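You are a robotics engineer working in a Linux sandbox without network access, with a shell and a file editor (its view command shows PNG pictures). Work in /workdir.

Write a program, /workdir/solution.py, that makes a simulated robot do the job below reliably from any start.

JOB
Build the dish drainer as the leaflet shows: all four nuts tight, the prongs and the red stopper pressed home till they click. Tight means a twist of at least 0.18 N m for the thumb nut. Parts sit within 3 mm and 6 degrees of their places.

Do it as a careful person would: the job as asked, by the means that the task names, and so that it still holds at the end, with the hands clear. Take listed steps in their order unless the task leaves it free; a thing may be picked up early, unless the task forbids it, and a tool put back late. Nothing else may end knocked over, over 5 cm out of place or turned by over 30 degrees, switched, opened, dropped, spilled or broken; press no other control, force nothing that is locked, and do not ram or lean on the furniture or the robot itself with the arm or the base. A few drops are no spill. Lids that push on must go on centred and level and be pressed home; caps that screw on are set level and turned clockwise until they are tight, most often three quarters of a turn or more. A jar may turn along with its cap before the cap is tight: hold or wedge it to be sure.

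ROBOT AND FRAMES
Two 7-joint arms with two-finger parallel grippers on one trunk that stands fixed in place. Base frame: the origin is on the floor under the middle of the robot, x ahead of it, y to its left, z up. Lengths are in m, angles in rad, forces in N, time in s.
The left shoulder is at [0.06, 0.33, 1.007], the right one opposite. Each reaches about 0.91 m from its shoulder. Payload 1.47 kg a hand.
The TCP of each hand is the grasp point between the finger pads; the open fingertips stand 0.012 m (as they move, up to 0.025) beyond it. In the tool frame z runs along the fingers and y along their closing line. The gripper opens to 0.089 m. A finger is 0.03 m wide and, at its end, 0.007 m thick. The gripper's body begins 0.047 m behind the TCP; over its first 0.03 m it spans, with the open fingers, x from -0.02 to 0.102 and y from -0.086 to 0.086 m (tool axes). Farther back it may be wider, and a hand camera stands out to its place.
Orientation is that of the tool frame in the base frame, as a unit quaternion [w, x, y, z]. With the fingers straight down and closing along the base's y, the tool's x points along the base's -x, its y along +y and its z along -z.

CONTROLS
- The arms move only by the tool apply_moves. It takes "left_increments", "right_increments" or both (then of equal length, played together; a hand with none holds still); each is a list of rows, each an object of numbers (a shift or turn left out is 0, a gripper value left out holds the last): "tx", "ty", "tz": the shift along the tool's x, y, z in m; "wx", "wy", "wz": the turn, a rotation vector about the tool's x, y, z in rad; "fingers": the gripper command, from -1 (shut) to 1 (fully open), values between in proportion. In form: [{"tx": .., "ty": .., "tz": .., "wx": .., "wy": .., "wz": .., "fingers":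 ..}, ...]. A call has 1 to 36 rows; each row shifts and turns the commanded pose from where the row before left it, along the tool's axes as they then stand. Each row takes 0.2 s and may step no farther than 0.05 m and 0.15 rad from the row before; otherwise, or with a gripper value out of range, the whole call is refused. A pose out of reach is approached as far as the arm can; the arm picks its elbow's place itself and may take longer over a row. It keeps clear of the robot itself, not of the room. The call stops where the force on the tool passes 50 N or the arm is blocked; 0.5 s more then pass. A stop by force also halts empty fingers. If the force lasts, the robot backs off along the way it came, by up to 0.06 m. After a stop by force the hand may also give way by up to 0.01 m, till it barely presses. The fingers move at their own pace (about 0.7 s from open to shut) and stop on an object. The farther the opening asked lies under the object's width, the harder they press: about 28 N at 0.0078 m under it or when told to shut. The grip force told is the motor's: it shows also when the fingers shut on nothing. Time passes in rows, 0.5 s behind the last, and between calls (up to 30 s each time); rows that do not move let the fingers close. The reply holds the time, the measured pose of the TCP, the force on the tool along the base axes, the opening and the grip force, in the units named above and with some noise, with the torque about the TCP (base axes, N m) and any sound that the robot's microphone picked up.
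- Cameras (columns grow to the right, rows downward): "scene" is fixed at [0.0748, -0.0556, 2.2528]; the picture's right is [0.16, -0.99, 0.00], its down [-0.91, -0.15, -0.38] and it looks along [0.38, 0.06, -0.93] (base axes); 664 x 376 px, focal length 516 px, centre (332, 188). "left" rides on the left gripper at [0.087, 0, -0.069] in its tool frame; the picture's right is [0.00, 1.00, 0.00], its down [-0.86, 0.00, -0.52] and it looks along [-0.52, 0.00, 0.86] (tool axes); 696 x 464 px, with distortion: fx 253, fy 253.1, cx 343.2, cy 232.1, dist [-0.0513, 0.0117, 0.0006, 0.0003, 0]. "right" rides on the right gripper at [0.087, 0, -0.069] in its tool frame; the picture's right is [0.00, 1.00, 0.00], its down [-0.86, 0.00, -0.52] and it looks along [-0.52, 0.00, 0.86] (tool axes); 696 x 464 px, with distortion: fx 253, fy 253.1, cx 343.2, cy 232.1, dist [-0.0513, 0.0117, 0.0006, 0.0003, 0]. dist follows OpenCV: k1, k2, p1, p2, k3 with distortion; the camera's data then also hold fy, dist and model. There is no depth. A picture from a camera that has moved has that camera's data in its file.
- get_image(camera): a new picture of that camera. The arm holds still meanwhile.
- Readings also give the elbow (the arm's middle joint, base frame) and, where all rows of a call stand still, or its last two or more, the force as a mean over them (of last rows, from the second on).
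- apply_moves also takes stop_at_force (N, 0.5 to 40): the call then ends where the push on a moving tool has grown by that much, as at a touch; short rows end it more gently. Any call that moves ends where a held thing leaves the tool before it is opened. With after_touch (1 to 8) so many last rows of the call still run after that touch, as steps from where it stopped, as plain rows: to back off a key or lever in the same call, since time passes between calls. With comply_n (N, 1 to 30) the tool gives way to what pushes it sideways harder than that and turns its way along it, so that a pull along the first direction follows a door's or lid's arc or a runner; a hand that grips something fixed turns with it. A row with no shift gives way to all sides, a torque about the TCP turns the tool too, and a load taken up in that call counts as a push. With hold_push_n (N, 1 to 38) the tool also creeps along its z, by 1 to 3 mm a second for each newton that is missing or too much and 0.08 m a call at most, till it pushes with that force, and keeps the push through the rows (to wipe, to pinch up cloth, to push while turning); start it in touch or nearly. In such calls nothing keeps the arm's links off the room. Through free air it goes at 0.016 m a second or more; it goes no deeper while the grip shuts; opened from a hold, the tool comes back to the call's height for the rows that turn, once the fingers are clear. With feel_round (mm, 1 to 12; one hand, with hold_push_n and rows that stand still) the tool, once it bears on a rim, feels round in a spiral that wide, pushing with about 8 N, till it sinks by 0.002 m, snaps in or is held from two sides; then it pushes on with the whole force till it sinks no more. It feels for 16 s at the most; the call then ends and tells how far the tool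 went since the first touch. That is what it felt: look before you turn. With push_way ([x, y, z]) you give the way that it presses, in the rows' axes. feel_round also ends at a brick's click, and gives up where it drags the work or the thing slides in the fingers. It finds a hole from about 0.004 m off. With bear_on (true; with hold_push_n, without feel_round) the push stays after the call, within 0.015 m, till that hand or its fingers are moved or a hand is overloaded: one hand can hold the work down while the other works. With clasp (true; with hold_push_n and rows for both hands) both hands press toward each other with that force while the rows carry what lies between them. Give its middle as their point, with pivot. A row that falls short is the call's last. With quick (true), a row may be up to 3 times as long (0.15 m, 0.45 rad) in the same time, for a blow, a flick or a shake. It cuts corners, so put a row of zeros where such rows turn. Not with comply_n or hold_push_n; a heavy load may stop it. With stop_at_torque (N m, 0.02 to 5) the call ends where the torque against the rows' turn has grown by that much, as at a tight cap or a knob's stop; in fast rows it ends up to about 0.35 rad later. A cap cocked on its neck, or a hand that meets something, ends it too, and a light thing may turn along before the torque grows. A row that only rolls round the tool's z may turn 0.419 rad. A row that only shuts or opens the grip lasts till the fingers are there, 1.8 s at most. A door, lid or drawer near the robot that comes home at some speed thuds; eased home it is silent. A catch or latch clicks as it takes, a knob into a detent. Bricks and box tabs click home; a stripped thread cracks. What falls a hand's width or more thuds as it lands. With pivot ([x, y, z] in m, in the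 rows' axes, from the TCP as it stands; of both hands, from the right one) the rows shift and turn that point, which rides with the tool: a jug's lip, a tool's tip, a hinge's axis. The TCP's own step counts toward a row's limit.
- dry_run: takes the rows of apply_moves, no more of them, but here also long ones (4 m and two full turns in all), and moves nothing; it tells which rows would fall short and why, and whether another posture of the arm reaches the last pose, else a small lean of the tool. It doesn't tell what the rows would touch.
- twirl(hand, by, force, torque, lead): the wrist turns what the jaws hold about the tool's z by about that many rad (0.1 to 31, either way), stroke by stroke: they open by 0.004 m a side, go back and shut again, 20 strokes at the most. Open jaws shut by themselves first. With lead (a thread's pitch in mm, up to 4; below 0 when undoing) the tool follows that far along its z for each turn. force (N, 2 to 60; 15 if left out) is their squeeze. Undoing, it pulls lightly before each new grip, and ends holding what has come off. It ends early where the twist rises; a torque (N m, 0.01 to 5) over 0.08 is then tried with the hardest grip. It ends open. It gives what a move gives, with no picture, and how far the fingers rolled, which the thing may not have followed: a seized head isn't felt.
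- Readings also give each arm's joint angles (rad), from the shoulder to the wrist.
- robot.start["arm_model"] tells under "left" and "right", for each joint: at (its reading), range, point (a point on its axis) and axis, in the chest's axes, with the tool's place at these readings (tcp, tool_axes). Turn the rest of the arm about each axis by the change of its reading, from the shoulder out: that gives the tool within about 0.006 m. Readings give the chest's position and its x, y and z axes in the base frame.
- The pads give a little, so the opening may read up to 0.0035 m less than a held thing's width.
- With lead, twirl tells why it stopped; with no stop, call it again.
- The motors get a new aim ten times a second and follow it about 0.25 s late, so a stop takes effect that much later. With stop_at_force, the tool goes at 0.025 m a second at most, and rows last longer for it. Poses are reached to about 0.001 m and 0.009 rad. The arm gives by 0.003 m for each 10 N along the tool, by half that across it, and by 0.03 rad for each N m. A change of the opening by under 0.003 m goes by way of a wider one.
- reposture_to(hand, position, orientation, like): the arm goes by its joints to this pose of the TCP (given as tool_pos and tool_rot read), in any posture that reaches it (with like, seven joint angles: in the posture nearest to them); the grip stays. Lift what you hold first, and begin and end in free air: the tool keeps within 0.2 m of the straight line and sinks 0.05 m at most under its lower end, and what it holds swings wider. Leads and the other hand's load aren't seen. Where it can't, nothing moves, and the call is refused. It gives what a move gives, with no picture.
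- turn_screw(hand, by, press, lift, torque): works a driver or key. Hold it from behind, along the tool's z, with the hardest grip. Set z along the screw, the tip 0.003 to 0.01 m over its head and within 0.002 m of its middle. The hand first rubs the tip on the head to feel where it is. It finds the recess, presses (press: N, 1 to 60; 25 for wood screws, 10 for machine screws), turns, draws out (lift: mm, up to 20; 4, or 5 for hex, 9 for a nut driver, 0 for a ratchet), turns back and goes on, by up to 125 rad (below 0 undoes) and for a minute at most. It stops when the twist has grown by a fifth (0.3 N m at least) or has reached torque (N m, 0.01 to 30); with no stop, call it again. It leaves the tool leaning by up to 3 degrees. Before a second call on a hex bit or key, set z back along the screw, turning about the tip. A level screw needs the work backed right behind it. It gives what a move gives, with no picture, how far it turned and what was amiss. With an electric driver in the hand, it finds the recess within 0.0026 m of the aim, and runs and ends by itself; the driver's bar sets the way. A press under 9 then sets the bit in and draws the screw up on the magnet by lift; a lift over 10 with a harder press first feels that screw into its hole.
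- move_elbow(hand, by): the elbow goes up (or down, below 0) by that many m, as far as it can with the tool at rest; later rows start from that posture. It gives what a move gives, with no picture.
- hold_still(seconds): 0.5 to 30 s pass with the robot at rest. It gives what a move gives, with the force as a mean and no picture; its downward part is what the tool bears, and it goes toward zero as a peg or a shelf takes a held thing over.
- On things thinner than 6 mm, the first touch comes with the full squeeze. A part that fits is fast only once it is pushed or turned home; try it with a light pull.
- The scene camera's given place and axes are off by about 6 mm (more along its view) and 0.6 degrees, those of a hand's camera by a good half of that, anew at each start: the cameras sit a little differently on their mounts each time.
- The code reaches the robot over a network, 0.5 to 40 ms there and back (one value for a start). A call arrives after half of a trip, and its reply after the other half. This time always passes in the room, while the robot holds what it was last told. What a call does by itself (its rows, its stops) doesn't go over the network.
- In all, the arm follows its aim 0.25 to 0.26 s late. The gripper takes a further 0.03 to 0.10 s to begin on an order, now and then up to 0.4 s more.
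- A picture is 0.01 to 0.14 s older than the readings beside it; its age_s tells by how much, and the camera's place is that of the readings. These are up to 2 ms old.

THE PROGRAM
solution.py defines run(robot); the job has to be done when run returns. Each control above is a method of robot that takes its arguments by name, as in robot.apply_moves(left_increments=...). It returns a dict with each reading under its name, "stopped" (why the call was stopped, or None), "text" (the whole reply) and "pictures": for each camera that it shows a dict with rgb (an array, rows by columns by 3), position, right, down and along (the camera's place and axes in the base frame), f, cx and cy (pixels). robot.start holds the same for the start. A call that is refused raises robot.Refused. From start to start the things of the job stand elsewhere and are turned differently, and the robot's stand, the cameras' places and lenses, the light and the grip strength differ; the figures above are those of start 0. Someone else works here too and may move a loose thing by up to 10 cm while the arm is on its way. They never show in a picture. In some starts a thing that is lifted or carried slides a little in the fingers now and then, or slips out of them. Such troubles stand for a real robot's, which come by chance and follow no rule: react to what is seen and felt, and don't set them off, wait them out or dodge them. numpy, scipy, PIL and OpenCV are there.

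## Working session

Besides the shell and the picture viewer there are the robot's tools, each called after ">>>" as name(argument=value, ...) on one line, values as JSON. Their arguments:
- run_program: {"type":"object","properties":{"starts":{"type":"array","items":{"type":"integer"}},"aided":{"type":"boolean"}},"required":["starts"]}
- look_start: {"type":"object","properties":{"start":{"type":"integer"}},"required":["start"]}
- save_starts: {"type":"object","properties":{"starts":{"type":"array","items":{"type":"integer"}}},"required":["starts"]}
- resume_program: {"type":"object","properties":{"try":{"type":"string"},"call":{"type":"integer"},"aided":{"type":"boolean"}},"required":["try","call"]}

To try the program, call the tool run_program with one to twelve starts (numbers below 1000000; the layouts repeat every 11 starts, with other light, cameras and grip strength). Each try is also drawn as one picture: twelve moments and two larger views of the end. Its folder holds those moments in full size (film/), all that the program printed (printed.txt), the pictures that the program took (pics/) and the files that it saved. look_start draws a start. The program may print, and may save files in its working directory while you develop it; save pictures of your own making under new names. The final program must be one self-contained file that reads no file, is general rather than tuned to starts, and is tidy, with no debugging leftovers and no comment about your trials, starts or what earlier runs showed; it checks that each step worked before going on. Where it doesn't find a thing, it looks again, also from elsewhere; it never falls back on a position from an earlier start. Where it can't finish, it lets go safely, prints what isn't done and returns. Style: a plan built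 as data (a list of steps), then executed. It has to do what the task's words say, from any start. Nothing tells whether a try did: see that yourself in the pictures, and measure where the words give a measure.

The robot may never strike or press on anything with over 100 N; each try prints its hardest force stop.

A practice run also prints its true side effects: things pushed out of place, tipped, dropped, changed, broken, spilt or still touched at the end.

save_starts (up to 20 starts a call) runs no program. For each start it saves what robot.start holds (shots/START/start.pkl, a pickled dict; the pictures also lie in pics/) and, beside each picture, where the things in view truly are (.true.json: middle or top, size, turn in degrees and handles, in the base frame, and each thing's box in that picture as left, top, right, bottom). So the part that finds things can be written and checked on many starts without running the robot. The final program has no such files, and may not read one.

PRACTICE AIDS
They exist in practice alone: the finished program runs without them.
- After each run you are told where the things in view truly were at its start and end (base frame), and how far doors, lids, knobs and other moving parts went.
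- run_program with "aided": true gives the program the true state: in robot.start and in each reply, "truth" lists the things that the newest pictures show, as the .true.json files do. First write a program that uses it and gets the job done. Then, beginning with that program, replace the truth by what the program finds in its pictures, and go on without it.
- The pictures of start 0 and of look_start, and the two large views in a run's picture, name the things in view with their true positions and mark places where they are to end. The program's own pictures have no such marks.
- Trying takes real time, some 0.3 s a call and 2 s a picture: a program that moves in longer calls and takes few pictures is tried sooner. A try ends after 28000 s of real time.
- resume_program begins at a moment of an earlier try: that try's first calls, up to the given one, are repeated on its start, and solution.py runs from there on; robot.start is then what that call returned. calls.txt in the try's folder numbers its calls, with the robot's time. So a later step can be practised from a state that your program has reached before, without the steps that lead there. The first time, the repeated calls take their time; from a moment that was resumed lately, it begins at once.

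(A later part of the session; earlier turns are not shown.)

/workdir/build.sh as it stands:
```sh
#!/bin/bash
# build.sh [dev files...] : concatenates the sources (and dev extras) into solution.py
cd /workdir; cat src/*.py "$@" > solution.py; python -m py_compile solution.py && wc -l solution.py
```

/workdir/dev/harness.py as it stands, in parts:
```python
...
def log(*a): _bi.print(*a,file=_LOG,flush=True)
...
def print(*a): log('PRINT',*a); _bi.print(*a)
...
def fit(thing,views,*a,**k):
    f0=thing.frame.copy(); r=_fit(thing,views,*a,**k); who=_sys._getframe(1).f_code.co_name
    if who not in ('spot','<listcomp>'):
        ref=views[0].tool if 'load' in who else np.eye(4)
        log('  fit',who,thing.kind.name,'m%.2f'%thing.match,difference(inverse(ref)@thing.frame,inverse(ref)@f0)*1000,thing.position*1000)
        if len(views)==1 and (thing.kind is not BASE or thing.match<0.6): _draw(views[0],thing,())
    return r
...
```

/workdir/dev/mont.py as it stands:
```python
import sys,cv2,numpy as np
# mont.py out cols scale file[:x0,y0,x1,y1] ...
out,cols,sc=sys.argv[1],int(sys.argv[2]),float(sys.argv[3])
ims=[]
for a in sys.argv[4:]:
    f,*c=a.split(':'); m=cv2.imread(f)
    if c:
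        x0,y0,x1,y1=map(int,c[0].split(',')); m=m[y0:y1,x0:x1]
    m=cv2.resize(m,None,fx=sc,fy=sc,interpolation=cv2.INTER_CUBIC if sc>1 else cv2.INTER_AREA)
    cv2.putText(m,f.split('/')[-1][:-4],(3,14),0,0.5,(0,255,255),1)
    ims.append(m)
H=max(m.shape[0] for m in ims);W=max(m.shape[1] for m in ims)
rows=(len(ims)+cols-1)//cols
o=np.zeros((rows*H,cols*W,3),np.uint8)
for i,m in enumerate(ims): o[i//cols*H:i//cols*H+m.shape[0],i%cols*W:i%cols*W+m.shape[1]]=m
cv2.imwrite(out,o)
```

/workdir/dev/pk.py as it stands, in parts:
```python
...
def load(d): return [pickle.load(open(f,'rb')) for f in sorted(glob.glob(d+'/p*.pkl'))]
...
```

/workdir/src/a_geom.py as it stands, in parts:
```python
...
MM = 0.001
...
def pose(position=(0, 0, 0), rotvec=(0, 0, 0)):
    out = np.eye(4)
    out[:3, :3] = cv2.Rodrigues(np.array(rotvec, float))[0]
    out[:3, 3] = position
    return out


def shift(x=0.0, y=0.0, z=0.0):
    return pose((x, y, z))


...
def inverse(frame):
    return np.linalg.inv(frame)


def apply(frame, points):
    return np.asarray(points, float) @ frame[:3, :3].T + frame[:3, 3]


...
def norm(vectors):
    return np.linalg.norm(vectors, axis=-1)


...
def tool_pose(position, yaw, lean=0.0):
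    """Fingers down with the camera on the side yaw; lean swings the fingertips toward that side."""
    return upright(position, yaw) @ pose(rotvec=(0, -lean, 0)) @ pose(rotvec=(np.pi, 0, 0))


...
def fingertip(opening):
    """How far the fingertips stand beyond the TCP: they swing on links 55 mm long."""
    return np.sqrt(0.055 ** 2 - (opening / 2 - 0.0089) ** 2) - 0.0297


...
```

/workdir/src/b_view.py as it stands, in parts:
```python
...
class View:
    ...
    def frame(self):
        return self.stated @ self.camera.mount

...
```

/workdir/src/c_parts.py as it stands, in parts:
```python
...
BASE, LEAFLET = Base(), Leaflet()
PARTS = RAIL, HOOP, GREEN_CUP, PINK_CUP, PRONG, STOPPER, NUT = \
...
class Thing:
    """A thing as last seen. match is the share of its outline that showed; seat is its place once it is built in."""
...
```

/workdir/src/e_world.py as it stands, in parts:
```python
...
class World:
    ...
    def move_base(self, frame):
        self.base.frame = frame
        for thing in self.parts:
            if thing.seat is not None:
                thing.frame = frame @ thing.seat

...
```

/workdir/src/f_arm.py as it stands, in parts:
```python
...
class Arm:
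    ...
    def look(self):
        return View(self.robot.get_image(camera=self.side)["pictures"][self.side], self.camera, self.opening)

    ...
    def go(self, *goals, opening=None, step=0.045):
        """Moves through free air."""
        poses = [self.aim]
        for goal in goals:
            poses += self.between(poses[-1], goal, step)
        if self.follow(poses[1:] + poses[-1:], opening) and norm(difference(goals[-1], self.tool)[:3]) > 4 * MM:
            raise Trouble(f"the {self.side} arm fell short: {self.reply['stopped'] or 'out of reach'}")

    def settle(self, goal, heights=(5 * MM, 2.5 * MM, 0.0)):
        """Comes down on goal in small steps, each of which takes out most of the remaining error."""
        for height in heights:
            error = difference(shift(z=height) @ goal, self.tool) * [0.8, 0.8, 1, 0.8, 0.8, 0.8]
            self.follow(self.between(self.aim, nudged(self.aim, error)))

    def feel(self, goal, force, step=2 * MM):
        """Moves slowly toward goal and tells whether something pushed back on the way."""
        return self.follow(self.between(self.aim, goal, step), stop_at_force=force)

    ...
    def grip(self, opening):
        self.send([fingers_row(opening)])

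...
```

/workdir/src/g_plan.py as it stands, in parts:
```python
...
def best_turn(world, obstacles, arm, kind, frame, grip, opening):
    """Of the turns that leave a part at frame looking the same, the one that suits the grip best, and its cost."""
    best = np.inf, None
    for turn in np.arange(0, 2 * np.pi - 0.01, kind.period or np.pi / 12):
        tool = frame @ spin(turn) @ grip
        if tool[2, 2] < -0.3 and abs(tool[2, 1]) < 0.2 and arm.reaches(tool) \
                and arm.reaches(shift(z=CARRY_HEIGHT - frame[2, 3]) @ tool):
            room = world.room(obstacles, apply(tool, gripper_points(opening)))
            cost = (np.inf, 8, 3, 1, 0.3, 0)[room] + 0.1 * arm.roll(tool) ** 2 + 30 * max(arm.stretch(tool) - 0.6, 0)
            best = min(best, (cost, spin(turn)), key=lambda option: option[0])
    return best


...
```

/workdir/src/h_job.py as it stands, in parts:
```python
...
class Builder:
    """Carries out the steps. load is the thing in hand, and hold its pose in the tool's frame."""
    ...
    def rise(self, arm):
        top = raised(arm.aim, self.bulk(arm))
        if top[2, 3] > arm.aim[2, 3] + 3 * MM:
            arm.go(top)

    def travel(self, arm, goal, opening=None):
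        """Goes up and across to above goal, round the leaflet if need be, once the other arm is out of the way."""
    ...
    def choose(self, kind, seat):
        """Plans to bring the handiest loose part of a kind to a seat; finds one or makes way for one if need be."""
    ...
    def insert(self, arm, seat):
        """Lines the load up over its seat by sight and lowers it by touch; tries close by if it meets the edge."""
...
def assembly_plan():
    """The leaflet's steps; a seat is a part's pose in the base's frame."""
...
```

```bash
cd /workdir; awk '/> fit_part hoop/{f++} f' runs/011_start122/log.txt | cut -c1-220 | sed -n 1,100p
```

```text
> fit_part hoop
> pick_up ('hoop', 'right', array([ 720.2, -356.9,  747. ]), 'cost 0.4 lean 0.15')
   #428 r apply 19 t 680.7 [ 720.8 -350.5  893. ] F [0.1, 0.1, 0.6] Tz -0.02 w 18.6 0.1 j [ 0.7 -1.2  0.9 -0.5]   
   #429 pic right
  spot hoop [ 719.9 -433.7  747. ] s0.82 m0.94 [ 719.9 -471.6  747. ] s0.69 m0.92 [ 720.  -357.4  747. ] s0.76 m0.83 [ 719.7 -319.1  747. ] s0.54 m0.95 [ 737.8 -297.2  747. ] s0.60 m0.73
   #430 r apply 2 t 682.1 [ 719.8 -349.8  870.7] F [-0.1, -0.6, -0.4] Tz 0.01 w 18.6 0.0 j [ 0.7 -1.2  1.  -0.5]   
   #431 pic right
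  spot hoop [ 720.  -433.6  747. ] s0.86 m0.94 [ 720.5 -357.2  747. ] s0.81 m0.85 [ 720.1 -471.3  747. ] s0.72 m0.89
   #432 r apply 2 t 683.5 [ 718.4 -349.5  867. ] F [0.2, -0.4, -0.3] Tz -0.01 w 18.0 0.0 j [ 0.8 -1.2  1.  -0.5]   
   #433 r apply 6 t 685.2 [ 718.4 -350.   843.1] F [0.8, 0.6, 0.2] Tz 0.0 w 18.3 0.1 j [ 0.7 -1.2  1.  -0.5] {'stop_at_force': 5}  
   #434 r apply 1 t 686.3 [ 718.3 -350.   843.7] F [-0.9, -0.6, 0.1] Tz 0.01 w 4.4 25.9 j [ 0.7 -1.2  1.  -0.5]   
   #435 r apply 4 t 687.6 [ 717.9 -350.3  868.9] F [0.6, 0.3, -0.6] Tz 0.02 w 4.4 26.2 j [ 0.8 -1.2  1.  -0.5]   
> insert
   #436 r apply 13 t 690.9 [641.7  18.  964. ] F [0.2, -0.4, -0.5] Tz 0.01 w 4.4 26.0 j [ 1.2 -1.3  0.9  0.1]   
   #437 pic right
  fit check_load hoop m0.85 [-0.8 -0.3  0.  -0.6 -0.  -0.1] [643.1  18.6 866.9]
  fit check_base base m1.00 [-0.3  0.   0.   0.   0.   2.2] [622.5 -93.5 740. ]
   #438 r apply 3 t 692.1 [641.4  16.  884. ] F [-0.1, 0.1, -0.5] Tz -0.02 w 4.4 25.9 j [ 1.2 -1.2  1.   0.1]   
   #439 pic right
  fit check_load hoop m1.00 [-0.9 -0.   0.  -1.2  0.  -0. ] [642.   16.6 786.8]
  fit check_base base m0.88 [-0.1 -0.5  0.   0.   0.  -0.4] [622.4 -94.  740. ]
   #440 r apply 1 t 692.9 [644.7  18.3 881.2] F [-0.1, -0.3, -0.7] Tz 0.02 w 4.4 25.6 j [ 1.2 -1.2  1.   0.1]   
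   #441 r apply 1 t 693.6 [645.8  17.8 878.8] F [-0.3, -0.1, -0.8] Tz -0.01 w 4.4 26.0 j [ 1.2 -1.2  1.   0.1]   
   #442 r apply 1 t 694.4 [645.7  17.9 876.5] F [0.1, 0.3, -0.4] Tz -0.02 w 4.4 25.9 j [ 1.2 -1.2  1.   0.1]   
   #443 r apply 10 t 695.7 [645.5  18.1 872.7] F [-0.3, 0.7, 0.6] Tz 0.0 w 4.4 26.3 j [ 1.2 -1.2  1.   0.1] {'stop_at_force': 4} STOP stopped in row 4 (right hand): the force on the tool changed by as much as was asked; 
   #444 r apply 2 t 696.6 [645.4  16.7 884.6] F [0.3, 0.1, 0.2] Tz 0.01 w 4.4 26.3 j [ 1.2 -1.2  1.   0.1]   
   #445 pic right
  fit check_load hoop m0.93 [-0.5 -0.1  0.  -0.9 -0.  -0.1] [645.3  17.4 787.3]
  fit check_base base m0.92 [0.2 0.3 0.  0.  0.  0.1] [622.6 -93.7 740. ]
   #446 r apply 1 t 697.6 [646.5  17.2 880. ] F [-0.2, -0.2, -0.6] Tz -0.04 w 4.4 25.8 j [ 1.2 -1.2  1.   0.1]   
   #447 r apply 1 t 698.3 [645.5  17.6 879.2] F [0.0, 0.1, 0.2] Tz -0.03 w 4.4 26.5 j [ 1.2 -1.2  1.   0.1]   
   #448 r apply 1 t 699.0 [645.9  17.8 877.1] F [0.0, 0.0, 0.6] Tz -0.02 w 4.4 25.9 j [ 1.2 -1.2  1.   0.1]   
   #449 r apply 10 t 700.2 [645.8  17.9 872.7] F [-0.3, 0.3, 0.0] Tz 0.0 w 4.4 26.2 j [ 1.2 -1.2  1.   0.1] {'stop_at_force': 4} STOP stopped in row 4 (right hand): the force on the tool changed by as much as was asked; 
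   #450 r apply 1 t 701.0 [647.8  17.8 881.7] F [-0.5, -0.1, -0.2] Tz -0.04 w 4.4 26.0 j [ 1.2 -1.2  1.   0.1]   
   #451 r apply 1 t 701.7 [648.   17.7 877.9] F [0.2, 0.4, -0.5] Tz 0.01 w 4.4 25.7 j [ 1.2 -1.2  1.   0.1]   
   #452 r apply 1 t 702.5 [647.1  17.9 877.1] F [-0.4, 0.5, -1.0] Tz -0.02 w 4.4 26.0 j [ 1.2 -1.2  1.   0.1]   
   #453 r apply 10 t 704.1 [647.5  17.3 873. ] F [-0.8, -0.3, -0.3] Tz -0.03 w 4.4 26.0 j [ 1.2 -1.2  1.   0.1] {'stop_at_force': 4} STOP stopped in row 5 (right hand): the force on the tool changed by as much as was ask
   #454 r apply 1 t 704.8 [646.4  18.2 881.1] F [-0.4, -0.7, -0.3] Tz 0.0 w 4.4 26.1 j [ 1.2 -1.2  1.   0.1]   
   #455 r apply 1 t 705.5 [646.5  19.4 879.1] F [0.9, 0.5, -0.3] Tz 0.02 w 4.4 26.4 j [ 1.2 -1.2  1.   0.1]   
   #456 r apply 1 t 706.4 [646.9  17.8 875.4] F [0.8, -0.4, -1.1] Tz 0.03 w 4.4 25.7 j [ 1.2 -1.2  1.   0.1]   
   #457 r apply 10 t 707.9 [647.1  18.8 872.8] F [0.3, -0.2, 0.7] Tz -0.03 w 4.4 26.2 j [ 1.2 -1.2  1.   0.1] {'stop_at_force': 4} STOP stopped in row 5 (right hand): the force on the tool changed by as much as was asked
   #458 r apply 1 t 708.7 [645.6  18.6 880.9] F [0.2, -0.1, -1.1] Tz 0.01 w 4.4 26.1 j [ 1.2 -1.2  1.   0.1]   
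   #459 r apply 1 t 709.4 [645.7  18.6 880. ] F [0.1, 0.1, 0.0] Tz -0.02 w 4.4 25.6 j [ 1.2 -1.2  1.   0.1]   
   #460 r apply 1 t 710.1 [644.8  19.1 876.1] F [-0.7, -0.2, 0.4] Tz 0.03 w 4.4 25.6 j [ 1.2 -1.2  1.   0.1]   
   #461 r apply 10 t 712.6 [644.5  19.2 860.1] F [0.5, 0.0, 0.1] Tz -0.02 w 4.4 26.1 j [ 1.2 -1.1  1.   0.1] {'stop_at_force': 4} STOP stopped in row 10 (right hand): the force on the tool changed by as much as was asked
   #462 r apply 1 t 713.5 [644.5  19.1 859.9] F [0.5, 0.4, 0.2] Tz 0.01 w 14.8 0.0 j [ 1.2 -1.1  1.   0.1]   
   #463 r apply 2 t 714.5 [644.7  18.7 892.2] F [0.3, -0.5, -0.3] Tz 0.0 w 14.8 0.1 j [ 1.2 -1.2  0.9  0.1]   
   #464 pic right
  fit check_base base m0.91 [-0.3 -0.1  0.   0.   0.   0.1] [622.4 -93.8 740. ]
  fit confirm hoop m0.27 [  0.1   0.3  -4.8 -27.2   7.6  -0. ] [645.9  18.3 759.2]
  truth [(' hoop', [-117, 27, 67], 0, 8)]
> fit_part hoop
> pick_up ('hoop', 'right', array([ 720. , -433.6,  747. ]), 'cost 0.3 lean 0.00')
   #465 r apply 13 t 718.0 [ 720.8 -427.   889.1] F [-0.3, -0.4, 0.4] Tz 0.02 w 18.7 0.0 j [ 0.4 -1.1  0.8 -0.5]   
   #466 pic right
  spot hoop [ 720.1 -510.   747. ] s0.72 m0.96 [ 720.  -318.9  747. ] s0.68 m0.89 [ 715.4 -432.6  747. ] s0.73 m0.81 [ 720.2 -395.6  747. ] s0.57 m0.91
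   #467 r apply 2 t 719.4 [ 717.2 -426.5  866.2] F [0.2, -0.5, 1.1] Tz -0.01 w 18.7 0.2 j [ 0.5 -1.1  0.9 -0.5]   
   #468 pic right
  spot hoop [ 720.1 -509.7  747. ] s0.72 m0.97 [ 717.4 -432.9  747. ] s0.78 m0.81 [ 719.9 -318.4  747. ] s0.59 m0.91 [ 717.2 -388.   747. ] s0.50 m0.70
   #469 r apply 2 t 720.8 [ 716.  -426.   862.1] F [0.7, 0.5, -0.6] Tz -0.02 w 18.7 0.2 j [ 0.5 -1.1  0.9 -0.5]   
   #470 r apply 5 t 722.4 [ 715.6 -425.2  844.5] F [-0.6, -0.3, -0.7] Tz 0.01 w 18.7 0.1 j [ 0.5 -1.1  0.9 -0.5] {'stop_at_force': 5}  
   #471 r apply 1 t 723.3 [ 715.6 -425.2  844.2] F [0.3, 0.4, 0.8] Tz -0.05 w 4.8 25.9 j [ 0.5 -1.1  0.9 -0.5]   
   #472 r apply 4 t 724.6 [ 716.4 -425.4  869.5] F [-0.1, -0.2, -0.4] Tz 0.02 w 4.8 25.8 j [ 0.5 -1.1  0.9 -0.5]   
> insert
   #473 r apply 14 t 728.7 [644.9 -14.2 963.8] F [1.0, 0.1, 0.0] Tz -0.02 w 4.8 25.8 j [ 1.  -1.1  0.9  0.1]   
   #474 pic right
  fit check_load hoop m0.50 [-0.1 -0.4  0.  -1.1 -0.  -0.2] [646.3 -13.2 866.3]
  fit check_base base m0.99 [ 0.   0.5  0.   0.   0.  -0.2] [622.4 -93.3 740. ]
   #475 r apply 3 t 730.7 [645.4 -13.8 883.6] F [0.9, 0.3, -0.8] Tz 0.0 w 4.8 25.5 j [ 1.1 -1.1  0.9  0.1]   
   #476 pic right
  fit check_load hoop m0.75 [-0.3  0.   0.  -1.3 -0.   0.3] [646.6 -12.9 786.1]
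  fit check_base base m0.89 [ 0.2 -0.5  0.   0.   0.  -0.7] [622.6 -93.9 740. ]
   #477 r apply 1 t 731.5 [645.3 -11.7 881.4] F [0.5, -0.1, -0.4] Tz -0.01 w 4.8 26.0 j [ 1.1 -1.1  0.9  0.1]   
   #478 r apply 1 t 732.2 [646.4 -13.1 879.6] F [0.4, 0.0, -0.8] Tz -0.03 w 4.8 26.0 j [ 1.1 -1.1  0.9  0.1]   
   #479 r apply 1 t 732.9 [645.3 -12.  876.7] F [0.3, 0.0, 0.1] Tz 0.03 w 4.8 26.0 j [ 1.1 -1.1  0.9  0.1]   
   #480 r apply 10 t 734.2 [645.4 -11.4 873.4] F [0.2, 0.6, 0.2] Tz 0.01 w 4.8 26.2 j [ 1.1 -1.1  0.9  0.1] {'stop_at_force': 4} STOP stopped in row 4 (right hand): the force on the tool changed by as much as was asked; 
   #481 r apply 2 t 735.1 [645.4 -13.7 884.8] F [-0.3, 0.8, 0.4] Tz 0.0 w 4.8 25.8 j [ 1.1 -1.1  0.9  0.1]   
   #482 pic right
  fit check_load hoop m0.75 [-0.3  0.1  0.  -1.3 -0.   0.3] [646.7 -12.9 787.3]
  fit check_base base m0.91 [-0.1  0.1  0.   0.   0.   0.4] [622.5 -93.8 740. ]
   #483 r apply 1 t 736.0 [646.  -12.2 881.1] F [0.0, 0.4, -0.5] Tz 0.01 w 4.8 25.9 j [ 1.1 -1.1  0.9  0.1]   
   #484 r apply 1 t 736.7 [646.1 -12.3 880. ] F [-0.5, -0.7, -0.6] Tz 0.01 w 4.8 26.5 j [ 1.1 -1.1  0.9  0.1]   
   #485 r apply 1 t 737.4 [645.8 -12.9 875.8] F [-0.3, -0.1, 0.0] Tz 0.01 w 4.8 26.2 j [ 1.1 -1.1  0.9  0.1]   
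   #486 r apply 10 t 738.8 [646.  -12.9 873.5] F [0.7, -0.5, -0.4] Tz 0.01 w 4.8 25.7 j [ 1.1 -1.1  0.9  0.1] {'stop_at_force': 4} STOP stopped in row 4 (right hand): the force on the tool changed by as much as was asked
   #487 r apply 1 t 739.5 [647.2 -13.2 880.9] F [0.4, -0.5, -0.7] Tz -0.01 w 4.8 25.3 j [ 1.  -1.1  0.9  0.1]   
   #488 r apply 1 t 740.2 [646.9 -12.1 879.4] F [-0.4, -0.1, -0.6] Tz -0.02 w 4.8 25.5 j [ 1.  -1.1  0.9  0.1]   
   #489 r apply 1 t 740.9 [647.6 -12.5 876.4] F [0.0, 0.4, -0.7] Tz 0.03 w 4.8 26.4 j [ 1.  -1.1  0.9  0.1]   
   #490 r apply 10 t 742.4 [647.8 -12.7 873.7] F [-0.7, 0.1, -0.3] Tz 0.0 w 4.8 25.8 j [ 1.  -1.1  0.9  0.1] {'stop_at_force': 4} STOP stopped in row 5 (right hand): the force on the tool changed by as much as was asked;
   #491 r apply 1 t 743.1 [646.3 -11.5 880.7] F [0.3, 0.1, 0.3] Tz 0.0 w 4.8 26.2 j [ 1.  -1.1  0.9  0.1]   
   #492 r apply 1 t 744.0 [646.1 -11.5 879.5] F [0.0, 0.4, -0.6] Tz -0.01 w 4.8 25.8 j [ 1.  -1.1  0.9  0.1]   
   #493 r apply 1 t 744.7 [647.1 -11.2 876.9] F [-0.1, -1.0, -0.1] Tz 0.01 w 4.8 26.2 j [ 1.  -1.1  0.9  0.1]   
   #494 r apply 10 t 746.1 [647.3 -11.5 873.5] F [0.0, -0.9, -0.7] Tz -0.01 w 4.8 25.6 j [ 1.  -1.1  0.9  0.1] {'stop_at_force': 4} STOP stopped in row 5 (right hand): the force on the tool changed by as much as was aske
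   #495 r apply 1 t 746.9 [645.1 -12.1 881.3] F [0.5, -0.2, 0.2] Tz 0.01 w 4.8 25.6 j [ 1.  -1.1  0.9  0.1]   
   #496 r apply 1 t 747.7 [645.5 -11.3 878.6] F [-0.4, 0.0, -1.6] Tz 0.0 w 4.8 25.7 j [ 1.  -1.1  0.9  0.1]   
   #497 r apply 1 t 748.4 [644.8 -11.9 876.5] F [0.1, -0.7, 0.6] Tz -0.01 w 4.8 26.1 j [ 1.1 -1.1  0.9  0.1]   
   #498 r apply 10 t 750.0 [645.2 -11.1 873.5] F [-0.3, 0.7, -0.3] Tz -0.01 w 4.8 25.8 j [ 1.1 -1.1  0.9  0.1] {'stop_at_force': 4} STOP stopped in row 5 (right hand): the force on the tool changed by as much as was aske
   #499 r apply 2 t 750.9 [645.5 -12.4 884.5] F [-0.8, -0.4, 0.0] Tz -0.03 w 4.8 26.0 j [ 1.  -1.1  0.9  0.1]   
   #500 pic right
  fit check_load hoop m0.53 [-0.1  0.1  0.  -0.7 -0.   0.4] [645.9 -11.9 787. ]
  fit check_base base m0.88 [-0.1 -0.1  0.   0.   0.  -0.8] [622.4 -93.9 740. ]
```

```bash
cd /workdir; ls start0 start0/pics shots/0 shots/0/pics; python - <<'E'
import json
d=json.load(open('shots/0/pics/000_scene.true.json'))
print(type(d), d.keys() if isinstance(d,dict) else len(d))
for t in (d if isinstance(d,list) else d['things']): print(t)
E
ls runs/011_start122 | grep -v '^d0' ; ls runs/011_start122/film
```

```text
shots/0:
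pics
start.pkl

shots/0/pics:
000_left.json
000_left.png
000_left.true.json
000_right.json
000_right.png
000_right.true.json
000_scene.json
000_scene.png
000_scene.true.json

start0:
pics

start0/pics:
000_left.json
000_left.png
000_right.json
000_right.png
000_scene.json
000_scene.png
<class 'dict'> dict_keys(['time_s', 'things'])
{'name': 'drainer base', 'centre': [0.584, -0.036, 0.764], 'size': [0.34, 0.24, 0.049], 'yaw': -177.0, 'tilt': 0, 'foot_top_z': [0.74, 0.789], 'box': [303, 168, 391, 281]}
{'name': 'beech rail', 'centre': [0.595, 0.25, 0.752], 'size': [0.25, 0.022, 0.016], 'yaw': 0.0, 'tilt': 0, 'foot_top_z': [0.744, 0.76], 'box': [251, 168, 269, 245]}
{'name': 'beech rail', 'centre': [0.595, 0.305, 0.752], 'size': [0.25, 0.022, 0.016], 'yaw': 0.0, 'tilt': 0, 'foot_top_z': [0.744, 0.76], 'box': [227, 165, 252, 242]}
{'name': 'plate hoop', 'centre': [0.67, -0.217, 0.791], 'size': [0.005, 0.117, 0.088], 'yaw': -90.0, 'tilt': 4, 'foot_top_z': [0.747, 0.835], 'box': [408, 180, 415, 222]}
{'name': 'plate hoop', 'centre': [0.67, -0.254, 0.791], 'size': [0.005, 0.117, 0.088], 'yaw': -90.0, 'tilt': 4, 'foot_top_z': [0.747, 0.835], 'box': [421, 182, 427, 224]}
{'name': 'plate hoop', 'centre': [0.67, -0.292, 0.791], 'size': [0.005, 0.117, 0.088], 'yaw': -90.0, 'tilt': 4, 'foot_top_z': [0.747, 0.835], 'box': [433, 184, 440, 226]}
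{'name': 'plate hoop', 'centre': [0.67, -0.33, 0.791], 'size': [0.005, 0.117, 0.088], 'yaw': -90.0, 'tilt': 4, 'foot_top_z': [0.747, 0.835], 'box': [445, 186, 452, 228]}
{'name': 'plate hoop', 'centre': [0.67, -0.368, 0.791], 'size': [0.005, 0.117, 0.088], 'yaw': -90.0, 'tilt': 5, 'foot_top_z': [0.747, 0.835], 'box': [458, 188, 465, 229]}
{'name': 'plate hoop', 'centre': [0.67, -0.406, 0.791], 'size': [0.005, 0.117, 0.088], 'yaw': -90.0, 'tilt': 5, 'foot_top_z': [0.747, 0.835], 'box': [470, 189, 478, 231]}
{'name': 'cutlery cup', 'centre': [0.538, -0.287, 0.788], 'size': [0.054, 0.054, 0.088], 'yaw': -19.0, 'tilt': 0, 'foot_top_z': [0.744, 0.832], 'box': [419, 232, 443, 258]}
{'name': 'cutlery cup', 'centre': [0.69, -0.469, 0.784], 'size': [0.054, 0.054, 0.088], 'yaw': 4.0, 'tilt': 0, 'foot_top_z': [0.74, 0.828], 'box': [482, 194, 508, 220]}
{'name': 'thumb nut', 'centre': [0.575, 0.15, 0.748], 'size': [0.027, 0.027, 0.016], 'yaw': -174.0, 'tilt': 0, 'foot_top_z': [0.74, 0.756]}
{'name': 'thumb nut', 'centre': [0.884, 0.334, 0.748], 'size': [0.027, 0.027, 0.016], 'yaw': 58.0, 'tilt': 0, 'foot_top_z': [0.74, 0.756], 'box': [247, 117, 255, 126]}
{'name': 'thumb nut', 'centre': [0.513, 0.131, 0.748], 'size': [0.027, 0.027, 0.016], 'yaw': -117.0, 'tilt': 0, 'foot_top_z': [0.74, 0.756]}
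{'name': 'thumb nut', 'centre': [0.453, 0.158, 0.748], 'size': [0.027, 0.027, 0.016], 'yaw': 57.0, 'tilt': 0, 'foot_top_z': [0.74, 0.756], 'box': [273, 249, 282, 258]}
{'name': 'glass prong', 'centre': [0.507, 0.532, 0.783], 'size': [0.028, 0.028, 0.087], 'yaw': 154.0, 'tilt': 0, 'foot_top_z': [0.74, 0.827], 'box': [152, 208, 167, 224]}
calls.txt
film
film.png
log.txt
pics
printed.txt
s0036.pkl
s0061.pkl
s0087.pkl
s0106.pkl
s0125.pkl
s0183.pkl
s0202.pkl
s0261.pkl
s0281.pkl
s0344.pkl
s0363.pkl
s0427.pkl
s0464.pkl
solution.py
00_0s.png
01_24s.png
02_66s.png
03_109s.png
04_141s.png
05_198s.png
06_250s.png
07_346s.png
08_430s.png
09_530s.png
10_729s.png
11_802s.png
```

View /workdir/runs/011_start122/film.png

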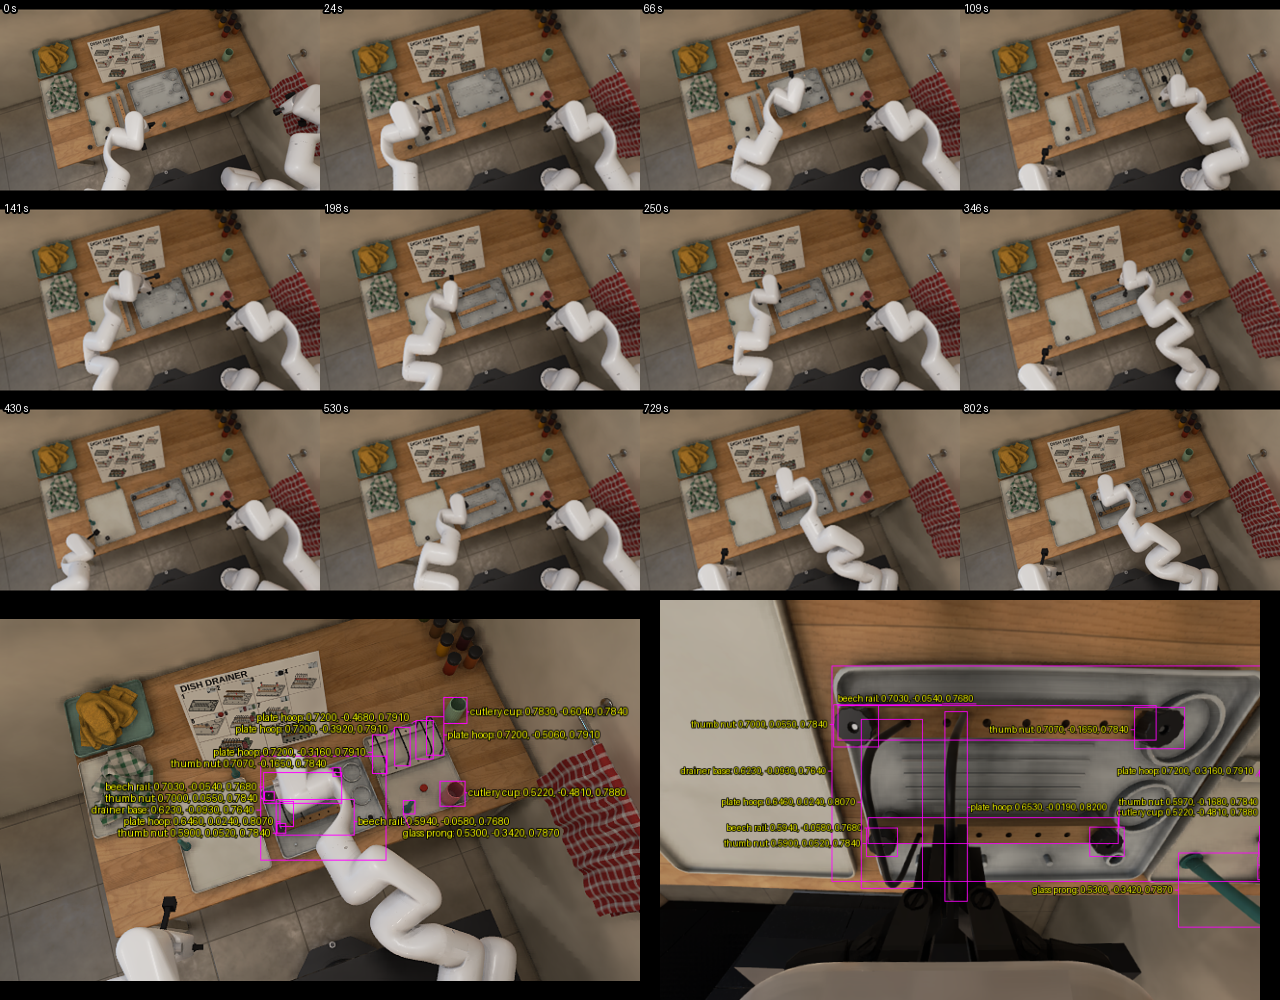

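```bash
cd /workdir/runs/011_start122; ls d04[3-9]*.jpg d05*.jpg; python ../../dev/mont.py /workdir/tmp/a.png 2 0.7 d0437_hoop.jpg d0439_hoop.jpg d0464_hoop.jpg d0476_hoop.jpg
```

```text
d0437_hoop.jpg
d0439_hoop.jpg
d0445_hoop.jpg
d0464_hoop.jpg
d0474_hoop.jpg
d0476_hoop.jpg
d0482_hoop.jpg
d0500_hoop.jpg
d0518_hoop.jpg
d0536_hoop.jpg
d0554_hoop.jpg
```

View /workdir/tmp/a.png

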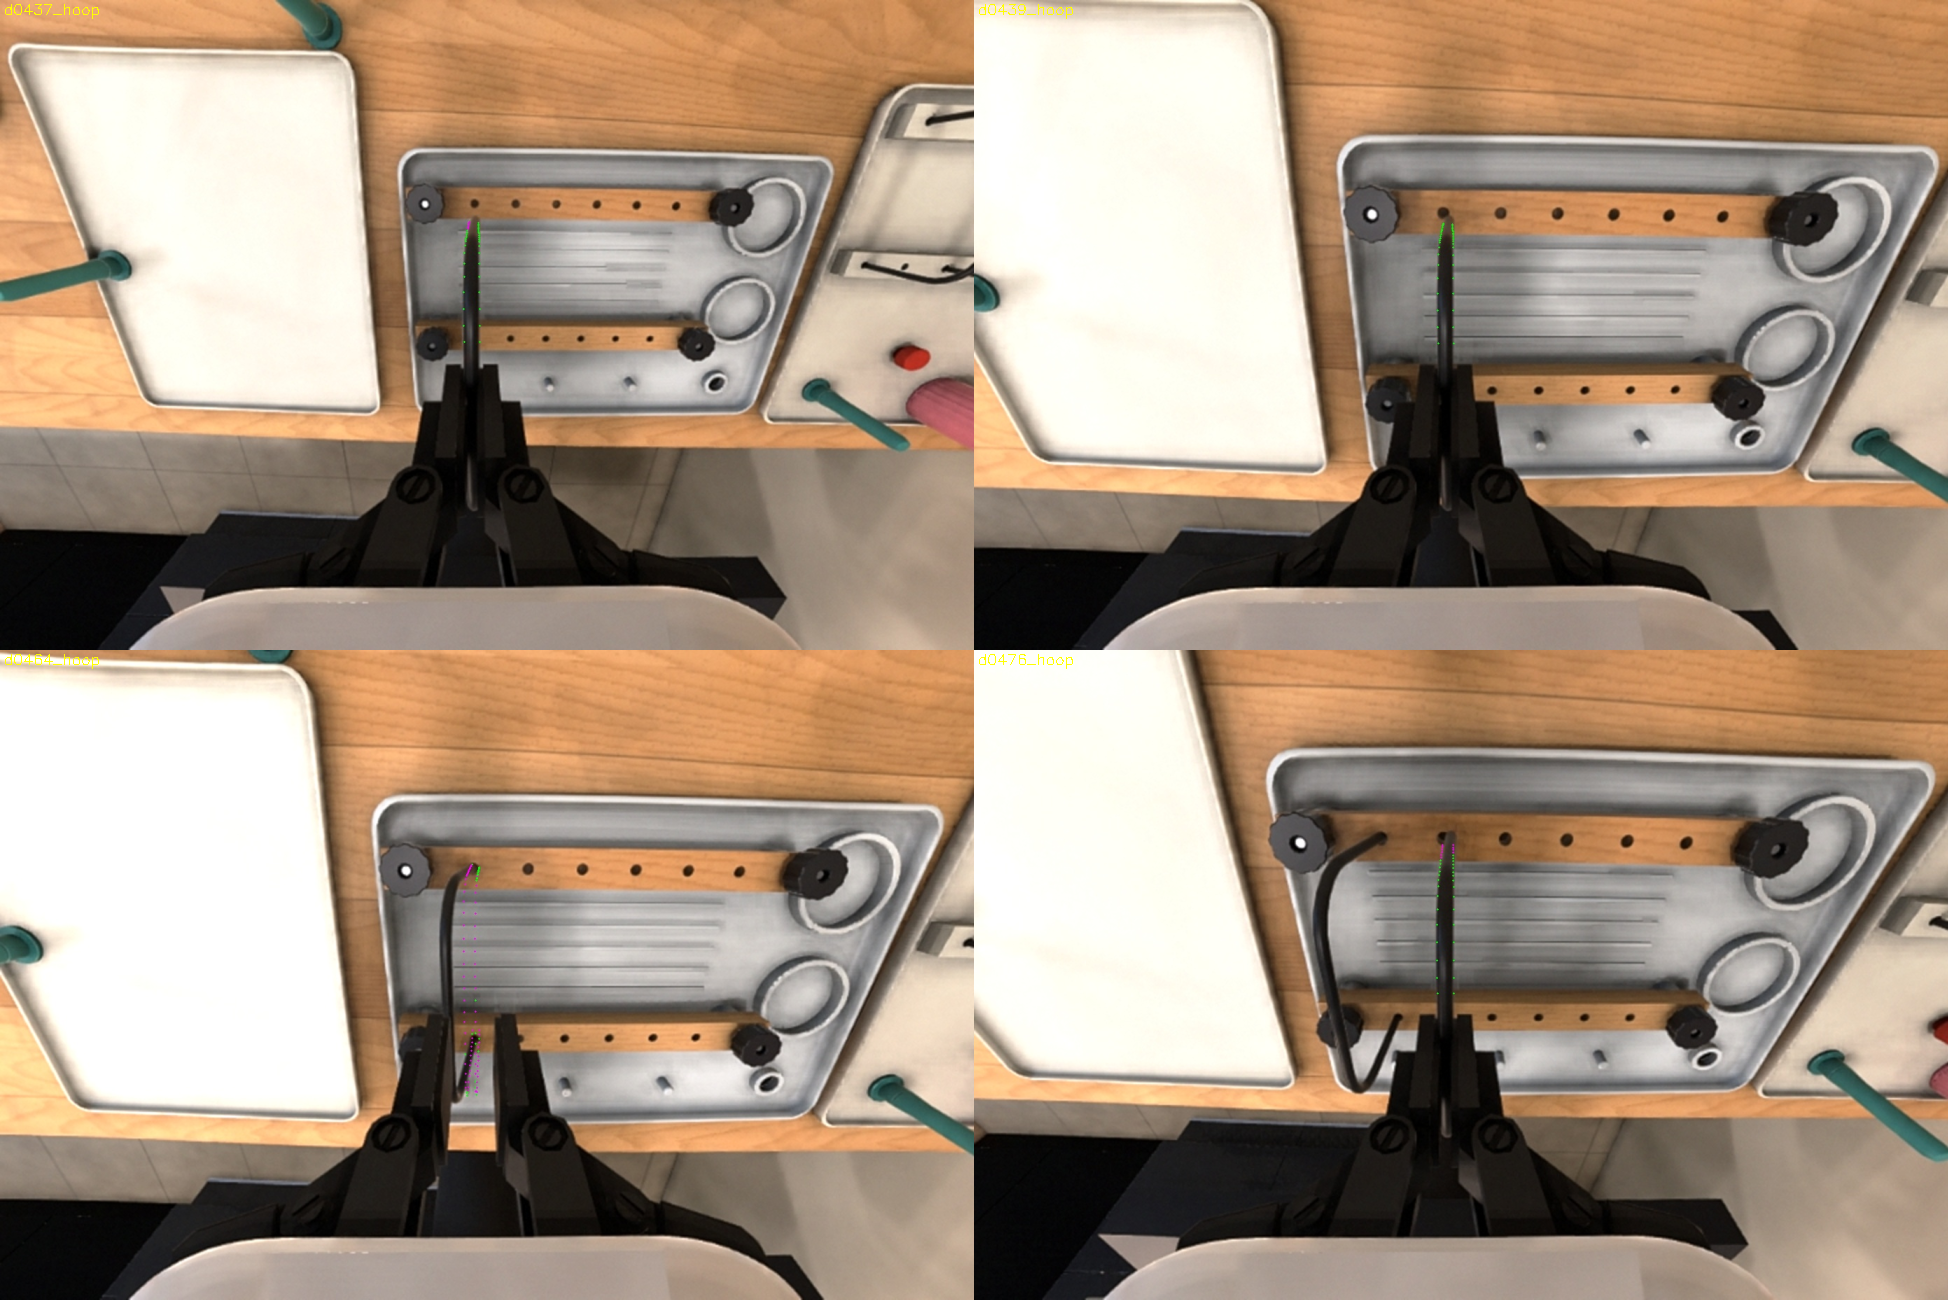

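```bash
cd /workdir; sed -n '1,3p;424,432p;459,465p' runs/011_start122/calls.txt | cut -c1-200; grep -h 'fit check_load' runs/011_start*/log.txt | awk '{print $3,$4,$5,$6,$7,$8}' | tr '\n' ';' | cut -c1-4000
```

```text
1 5.3 s apply_moves
2 11.5 s apply_moves
3 13.4 s apply_moves
424 674.1 s apply_moves
425 675.0 s apply_moves
426 676.1 s apply_moves
427 676.2 s get_image
428 680.7 s apply_moves
429 680.7 s get_image
430 682.1 s apply_moves
431 682.1 s get_image
432 683.5 s apply_moves
459 709.4 s apply_moves
460 710.1 s apply_moves
461 712.6 s apply_moves
462 713.5 s apply_moves
463 714.5 s apply_moves
464 714.5 s get_image
465 718.0 s apply_moves
prong m0.78 [-0.3 -0.6 0. 0.6;rail m0.85 [ 0.3 0.3 -0.;rail m0.96 [-0.3 -0.1 0. 0.4;rail m0.97 [ 0.4 -0.2 -0.;rail m0.86 [ 0.3 0.7 0.;rail m0.92 [ 0.1 0. 0.;nut m0.33 [ 0.9 0.1 -0.;nut m0.40 [ 1. -0.2 -0.;nut m0.88 [-0.1 0.2 0. -0.1;nut m0.78 [-0.1 0.2 0. -0.1;nut m0.16 [-0.4 -0.2 0. 0.1;nut m0.46 [ 0. -0.1 -0.;nut m0.44 [-0.2 -0.1 0. 0.;nut m0.44 [-0.3 -0.1 0. 0.;hoop m0.85 [-0.8 -0.3 0. -0.6;hoop m1.00 [-0.9 -0. 0. -1.2;hoop m0.93 [-0.5 -0.1 0. -0.9;hoop m0.50 [-0.1 -0.4 0. -1.1;hoop m0.75 [-0.3 0. 0. -1.3;hoop m0.75 [-0.3 0.1 0. -1.3;hoop m0.53 [-0.1 0.1 0. -0.7;hoop m0.25 [-0.1 -0. 0. -0.5;hoop m0.33 [-0.1 -0.1 0. -0.1;hoop m0.30 [ 0. 0. -0.;nut m0.42 [-1. 0.3 0. -0.1;nut m0.58 [ 0.1 0.1 -0.;nut m0.55 [-0.1 0.2 -0. -0.1;nut m0.50 [-0. 0.2 0. -0.;nut m0.55 [-0.1 0. 0. -0.;nut m0.45 [-0. -0.1 0. 0.;nut m0.68 [-0.2 -0. 0. 0.;nut m0.53 [ 0.1 0.2 0.;hoop m0.74 [-0.4 0.6 0. -0.6;hoop m0.74 [ 0.2 0. -0.;hoop m1.00 [-0.6 0.9 0. -1.7;hoop m1.00 [-0.4 -0.2 -0. -1.1;hoop m1.00 [-0.4 -0.1 0. 0.6;hoop m1.00 [-0.2 0.2 0. 0.3;hoop m0.68 [-0.6 -0.1 -0. -0.1;hoop m0.78 [-0.8 0.3 0. -0.2;hoop m0.82 [-0.1 0.3 0. -1.4;hoop m0.75 [-0.6 -0.2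 0. -0.2;hoop m0.68 [ 0.6 -0. -0.;hoop m0.93 [-0.1 -0.1 -0. -1.4;stopper m0.81 [ 0. -0. -0.;stopper m0.76 [-0.2 0. 0. -0.;green cup m0.81 [-0. -0.1 0.;green cup m0.54 [ 0.6 0.4;pink cup m0.93 [-1.5 -0.2 -0.;pink cup m0.84 [ 0.1 0.3;prong m0.64 [-0.1 -0.6 -0. 0.6;prong m0.68 [-0.4 -0.2 -0. 0.2;prong m0.71 [ 0. -0.7 -0.;prong m0.74 [ 0.4 0.2 0.;prong m0.72 [-0.4 -1. -0. 1.1;prong m0.74 [ 0.4 -0.4 -0.;
```

```bash
cd /workdir; cat > dev/mkresume.py <<'E'
import sys,glob,pickle,base64,zlib
run,call=sys.argv[1],int(sys.argv[2])
fs=sorted(glob.glob(f'/workdir/runs/{run}/s[0-9]*.pkl'))
S=pickle.load(open([f for f in fs if int(f[-8:-4])<=call][-1],'rb'))
if S['maps'] is None: S['maps']=[pickle.load(open(f,'rb')) for f in fs[:2]][0]['maps']
print('\n_STATE=%r\n_FIRST=%d'%(base64.b64encode(zlib.compress(pickle.dumps(S))).decode(),call))
print('''
def restore(robot):
    import base64,zlib
    S=_pk.loads(zlib.decompress(base64.b64decode(_STATE))); robot.n=_FIRST
    B=Builder(robot); W=B.world
    W.table,W.floor,W.ground=S['maps']; W.base=Thing(BASE,S['base']); W.leaflet=Thing(LEAFLET,S['leaflet'])
    plan=assembly_plan(); seats=[s.arguments[-1] for s in plan if s.arguments]
    for k,f,seat,m in S['parts']:
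        t=Thing(PARTS[k],f); t.match=m; t.seat=None if seat is None else min(seats,key=lambda s:norm(s[:3,3]-seat[:3,3])); W.parts.append(t)
    for a,(m,b) in zip(B.arms,S['cams']):
        a.camera.mount,a.camera.balance=m,b
        if a.side==S['busy']: B.busy=a
    return B,plan
''')
E
cat > dev/x1.py <<'E'

def _run(robot):
    print(sorted(robot.start.keys()))
    if 'arm_model' not in robot.start:
        robot.start['arm_model']={'left':{'point':[[0.06,0.33,0]]},'right':{'point':[[0.06,-0.33,0]]}}
    B,plan=restore(robot); W=B.world
    seats=[s.arguments[1] for s in plan if s.arguments and s.arguments[0] is HOOP]
    HOOP.entry=12.6*MM
    def truth():
        log('  truth',[((apply(inverse(W.base.frame),t['centre'])*1000).round().astype(int).tolist(),t['tilt'],t['foot_top_z']) for t in SPY.truth if 'hoop' in t['name'] and norm(apply(inverse(W.base.frame),t['centre'])[:2])<0.15])
    for seat,bank,forces in zip(seats,(0,0.3,-0.45,0.45),((10,20,30,38),(38,),(20,),(10,))):
        HOOP.grip=lambda lean,offset: shift(z=HOOP.top)@pose(rotvec=(bank,0,0))@tool_pose((0,0,0),0,lean)@shift(z=HOOP.grip_depth-fingertip(HOOP.width))
        carry=B.choose(HOOP,seat); arm=carry.arm; thing=carry.thing
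        log('CARRY',bank,carry.cost,arm.side,thing.position*1000)
        tool=thing.frame@carry.grip
        B.travel(arm,tool,carry.opening); v=arm.look(); fit(Thing(HOOP,thing.frame),[v])
        arm.go(tool@shift(z=-0.025)); v=arm.look(); fit(Thing(HOOP,thing.frame),[v])
        arm.feel(tool,5,4*MM); arm.settle(tool,(0,))
        arm.grip(0)
        B.load,B.hold=thing,inverse(arm.tool)@thing.frame
        B.hold[1,3]-=(B.hold@carry.grip)[1,3]
        arm.go(shift(z=25*MM)@arm.aim,step=10*MM)
        try: B.insert(arm,inverse(W.base.frame)@carry.target)
        except Trouble as t: print(t); return
        for f in forces:
            arm.feel(shift(z=-20*MM)@arm.aim,f,1.5*MM); log(arm.reply['text'][-300:] if arm.sounds else ''); arm.look(); truth()
        thing.seat=seat; B.load=None
        arm.grip(0.024); arm.look(); truth()
        arm.go(arm.aim@shift(z=-0.03)); B.rise(arm); arm.look(); truth()
        W.move_base(W.base.frame)
E
sed -i 's/abs(tool\[2, 1\]) < 0.2 and/abs(tool[2, 1]) < 0.6 and/' src/g_plan.py
python dev/mkresume.py 011_start122 427 > tmp/res.py; ./build.sh dev/harness.py tmp/res.py dev/x1.py
```

```text
1542 solution.py
```

>>> resume_program(try="011_start122", call=427, aided=true)

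```text
start 122: the program ran to its end; ended at 806 s after 122 calls; force stops 0; side effects: none; picture: runs/012_start122/film.png
truly, at the start (base frame, m): drainer base middle [0.699, -0.097, 0.764], turned -89.0 degrees; beech rail middle [0.645, 0.15, 0.752], turned 0.0 degrees; beech rail middle [0.645, 0.205, 0.752], turned 0.0 degrees; plate hoop middle [0.72, -0.316, 0.791], turned -90.0 degrees; plate hoop middle [0.72, -0.355, 0.791], turned -90.0 degrees; plate hoop middle [0.72, -0.392, 0.791], turned -90.0 degrees; plate hoop middle [0.72, -0.431, 0.791], turned -90.0 degrees; plate hoop middle [0.72, -0.468, 0.791], turned -90.0 degrees; plate hoop middle [0.72, -0.506, 0.791], turned -90.0 degrees; cutlery cup middle [0.783, -0.604, 0.784], turned -87.0 degrees; cutlery cup middle [0.522, -0.481, 0.788], turned 103.0 degrees; thumb nut middle [0.521, 0.283, 0.752], turned -70.0 degrees; thumb nut middle [0.834, 0.335, 0.748], turned -48.0 degrees; thumb nut middle [0.574, 0.268, 0.752], turned -95.0 degrees; thumb nut middle [0.504, 0.397, 0.748], turned 154.0 degrees; glass prong middle [0.486, -0.065, 0.783], turned 179.0 degrees
truly, at the end (base frame, m): drainer base middle [0.623, -0.093, 0.764], turned -88.0 degrees; beech rail middle [0.594, -0.058, 0.768], turned -88.0 degrees; beech rail middle [0.703, -0.054, 0.768], turned -88.0 degrees; plate hoop middle [0.647, -0.006, 0.807], turned -88.0 degrees; plate hoop middle [0.646, 0.021, 0.807], turned -88.0 degrees; plate hoop middle [0.648, -0.036, 0.807], turned -88.0 degrees; plate hoop middle [0.649, -0.074, 0.807], turned -88.0 degrees; plate hoop middle [0.72, -0.468, 0.791], turned -90.0 degrees; plate hoop middle [0.72, -0.506, 0.791], turned -90.0 degrees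; cutlery cup middle [0.783, -0.604, 0.784], turned -87.0 degrees; cutlery cup middle [0.522, -0.481, 0.788], turned 103.0 degrees; thumb nut middle [0.597, -0.168, 0.784], turned -127.0 degrees; thumb nut middle [0.707, -0.165, 0.784], turned -107.0 degrees; thumb nut middle [0.7, 0.055, 0.784], turned -123.0 degrees; thumb nut middle [0.59, 0.052, 0.784], turned -179.0 degrees; glass prong middle [0.53, -0.342, 0.787], turned 149.0 degrees
['arm_model', 'chest axes', 'chest position', 'left_elbow', 'left_finger_force', 'left_force', 'left_joint angles', 'left_tool_pos', 'left_tool_rot', 'left_width', 'left_wrist_torque', 'pictures', 'right_elbow', 'right_finger_force', 'right_force', 'right_joint angles', 'right_tool_pos', 'right_tool_rot', 'right_width', 'right_wrist_torque', 'stopped', 'taken', 'text', 'time', 'truth']
```

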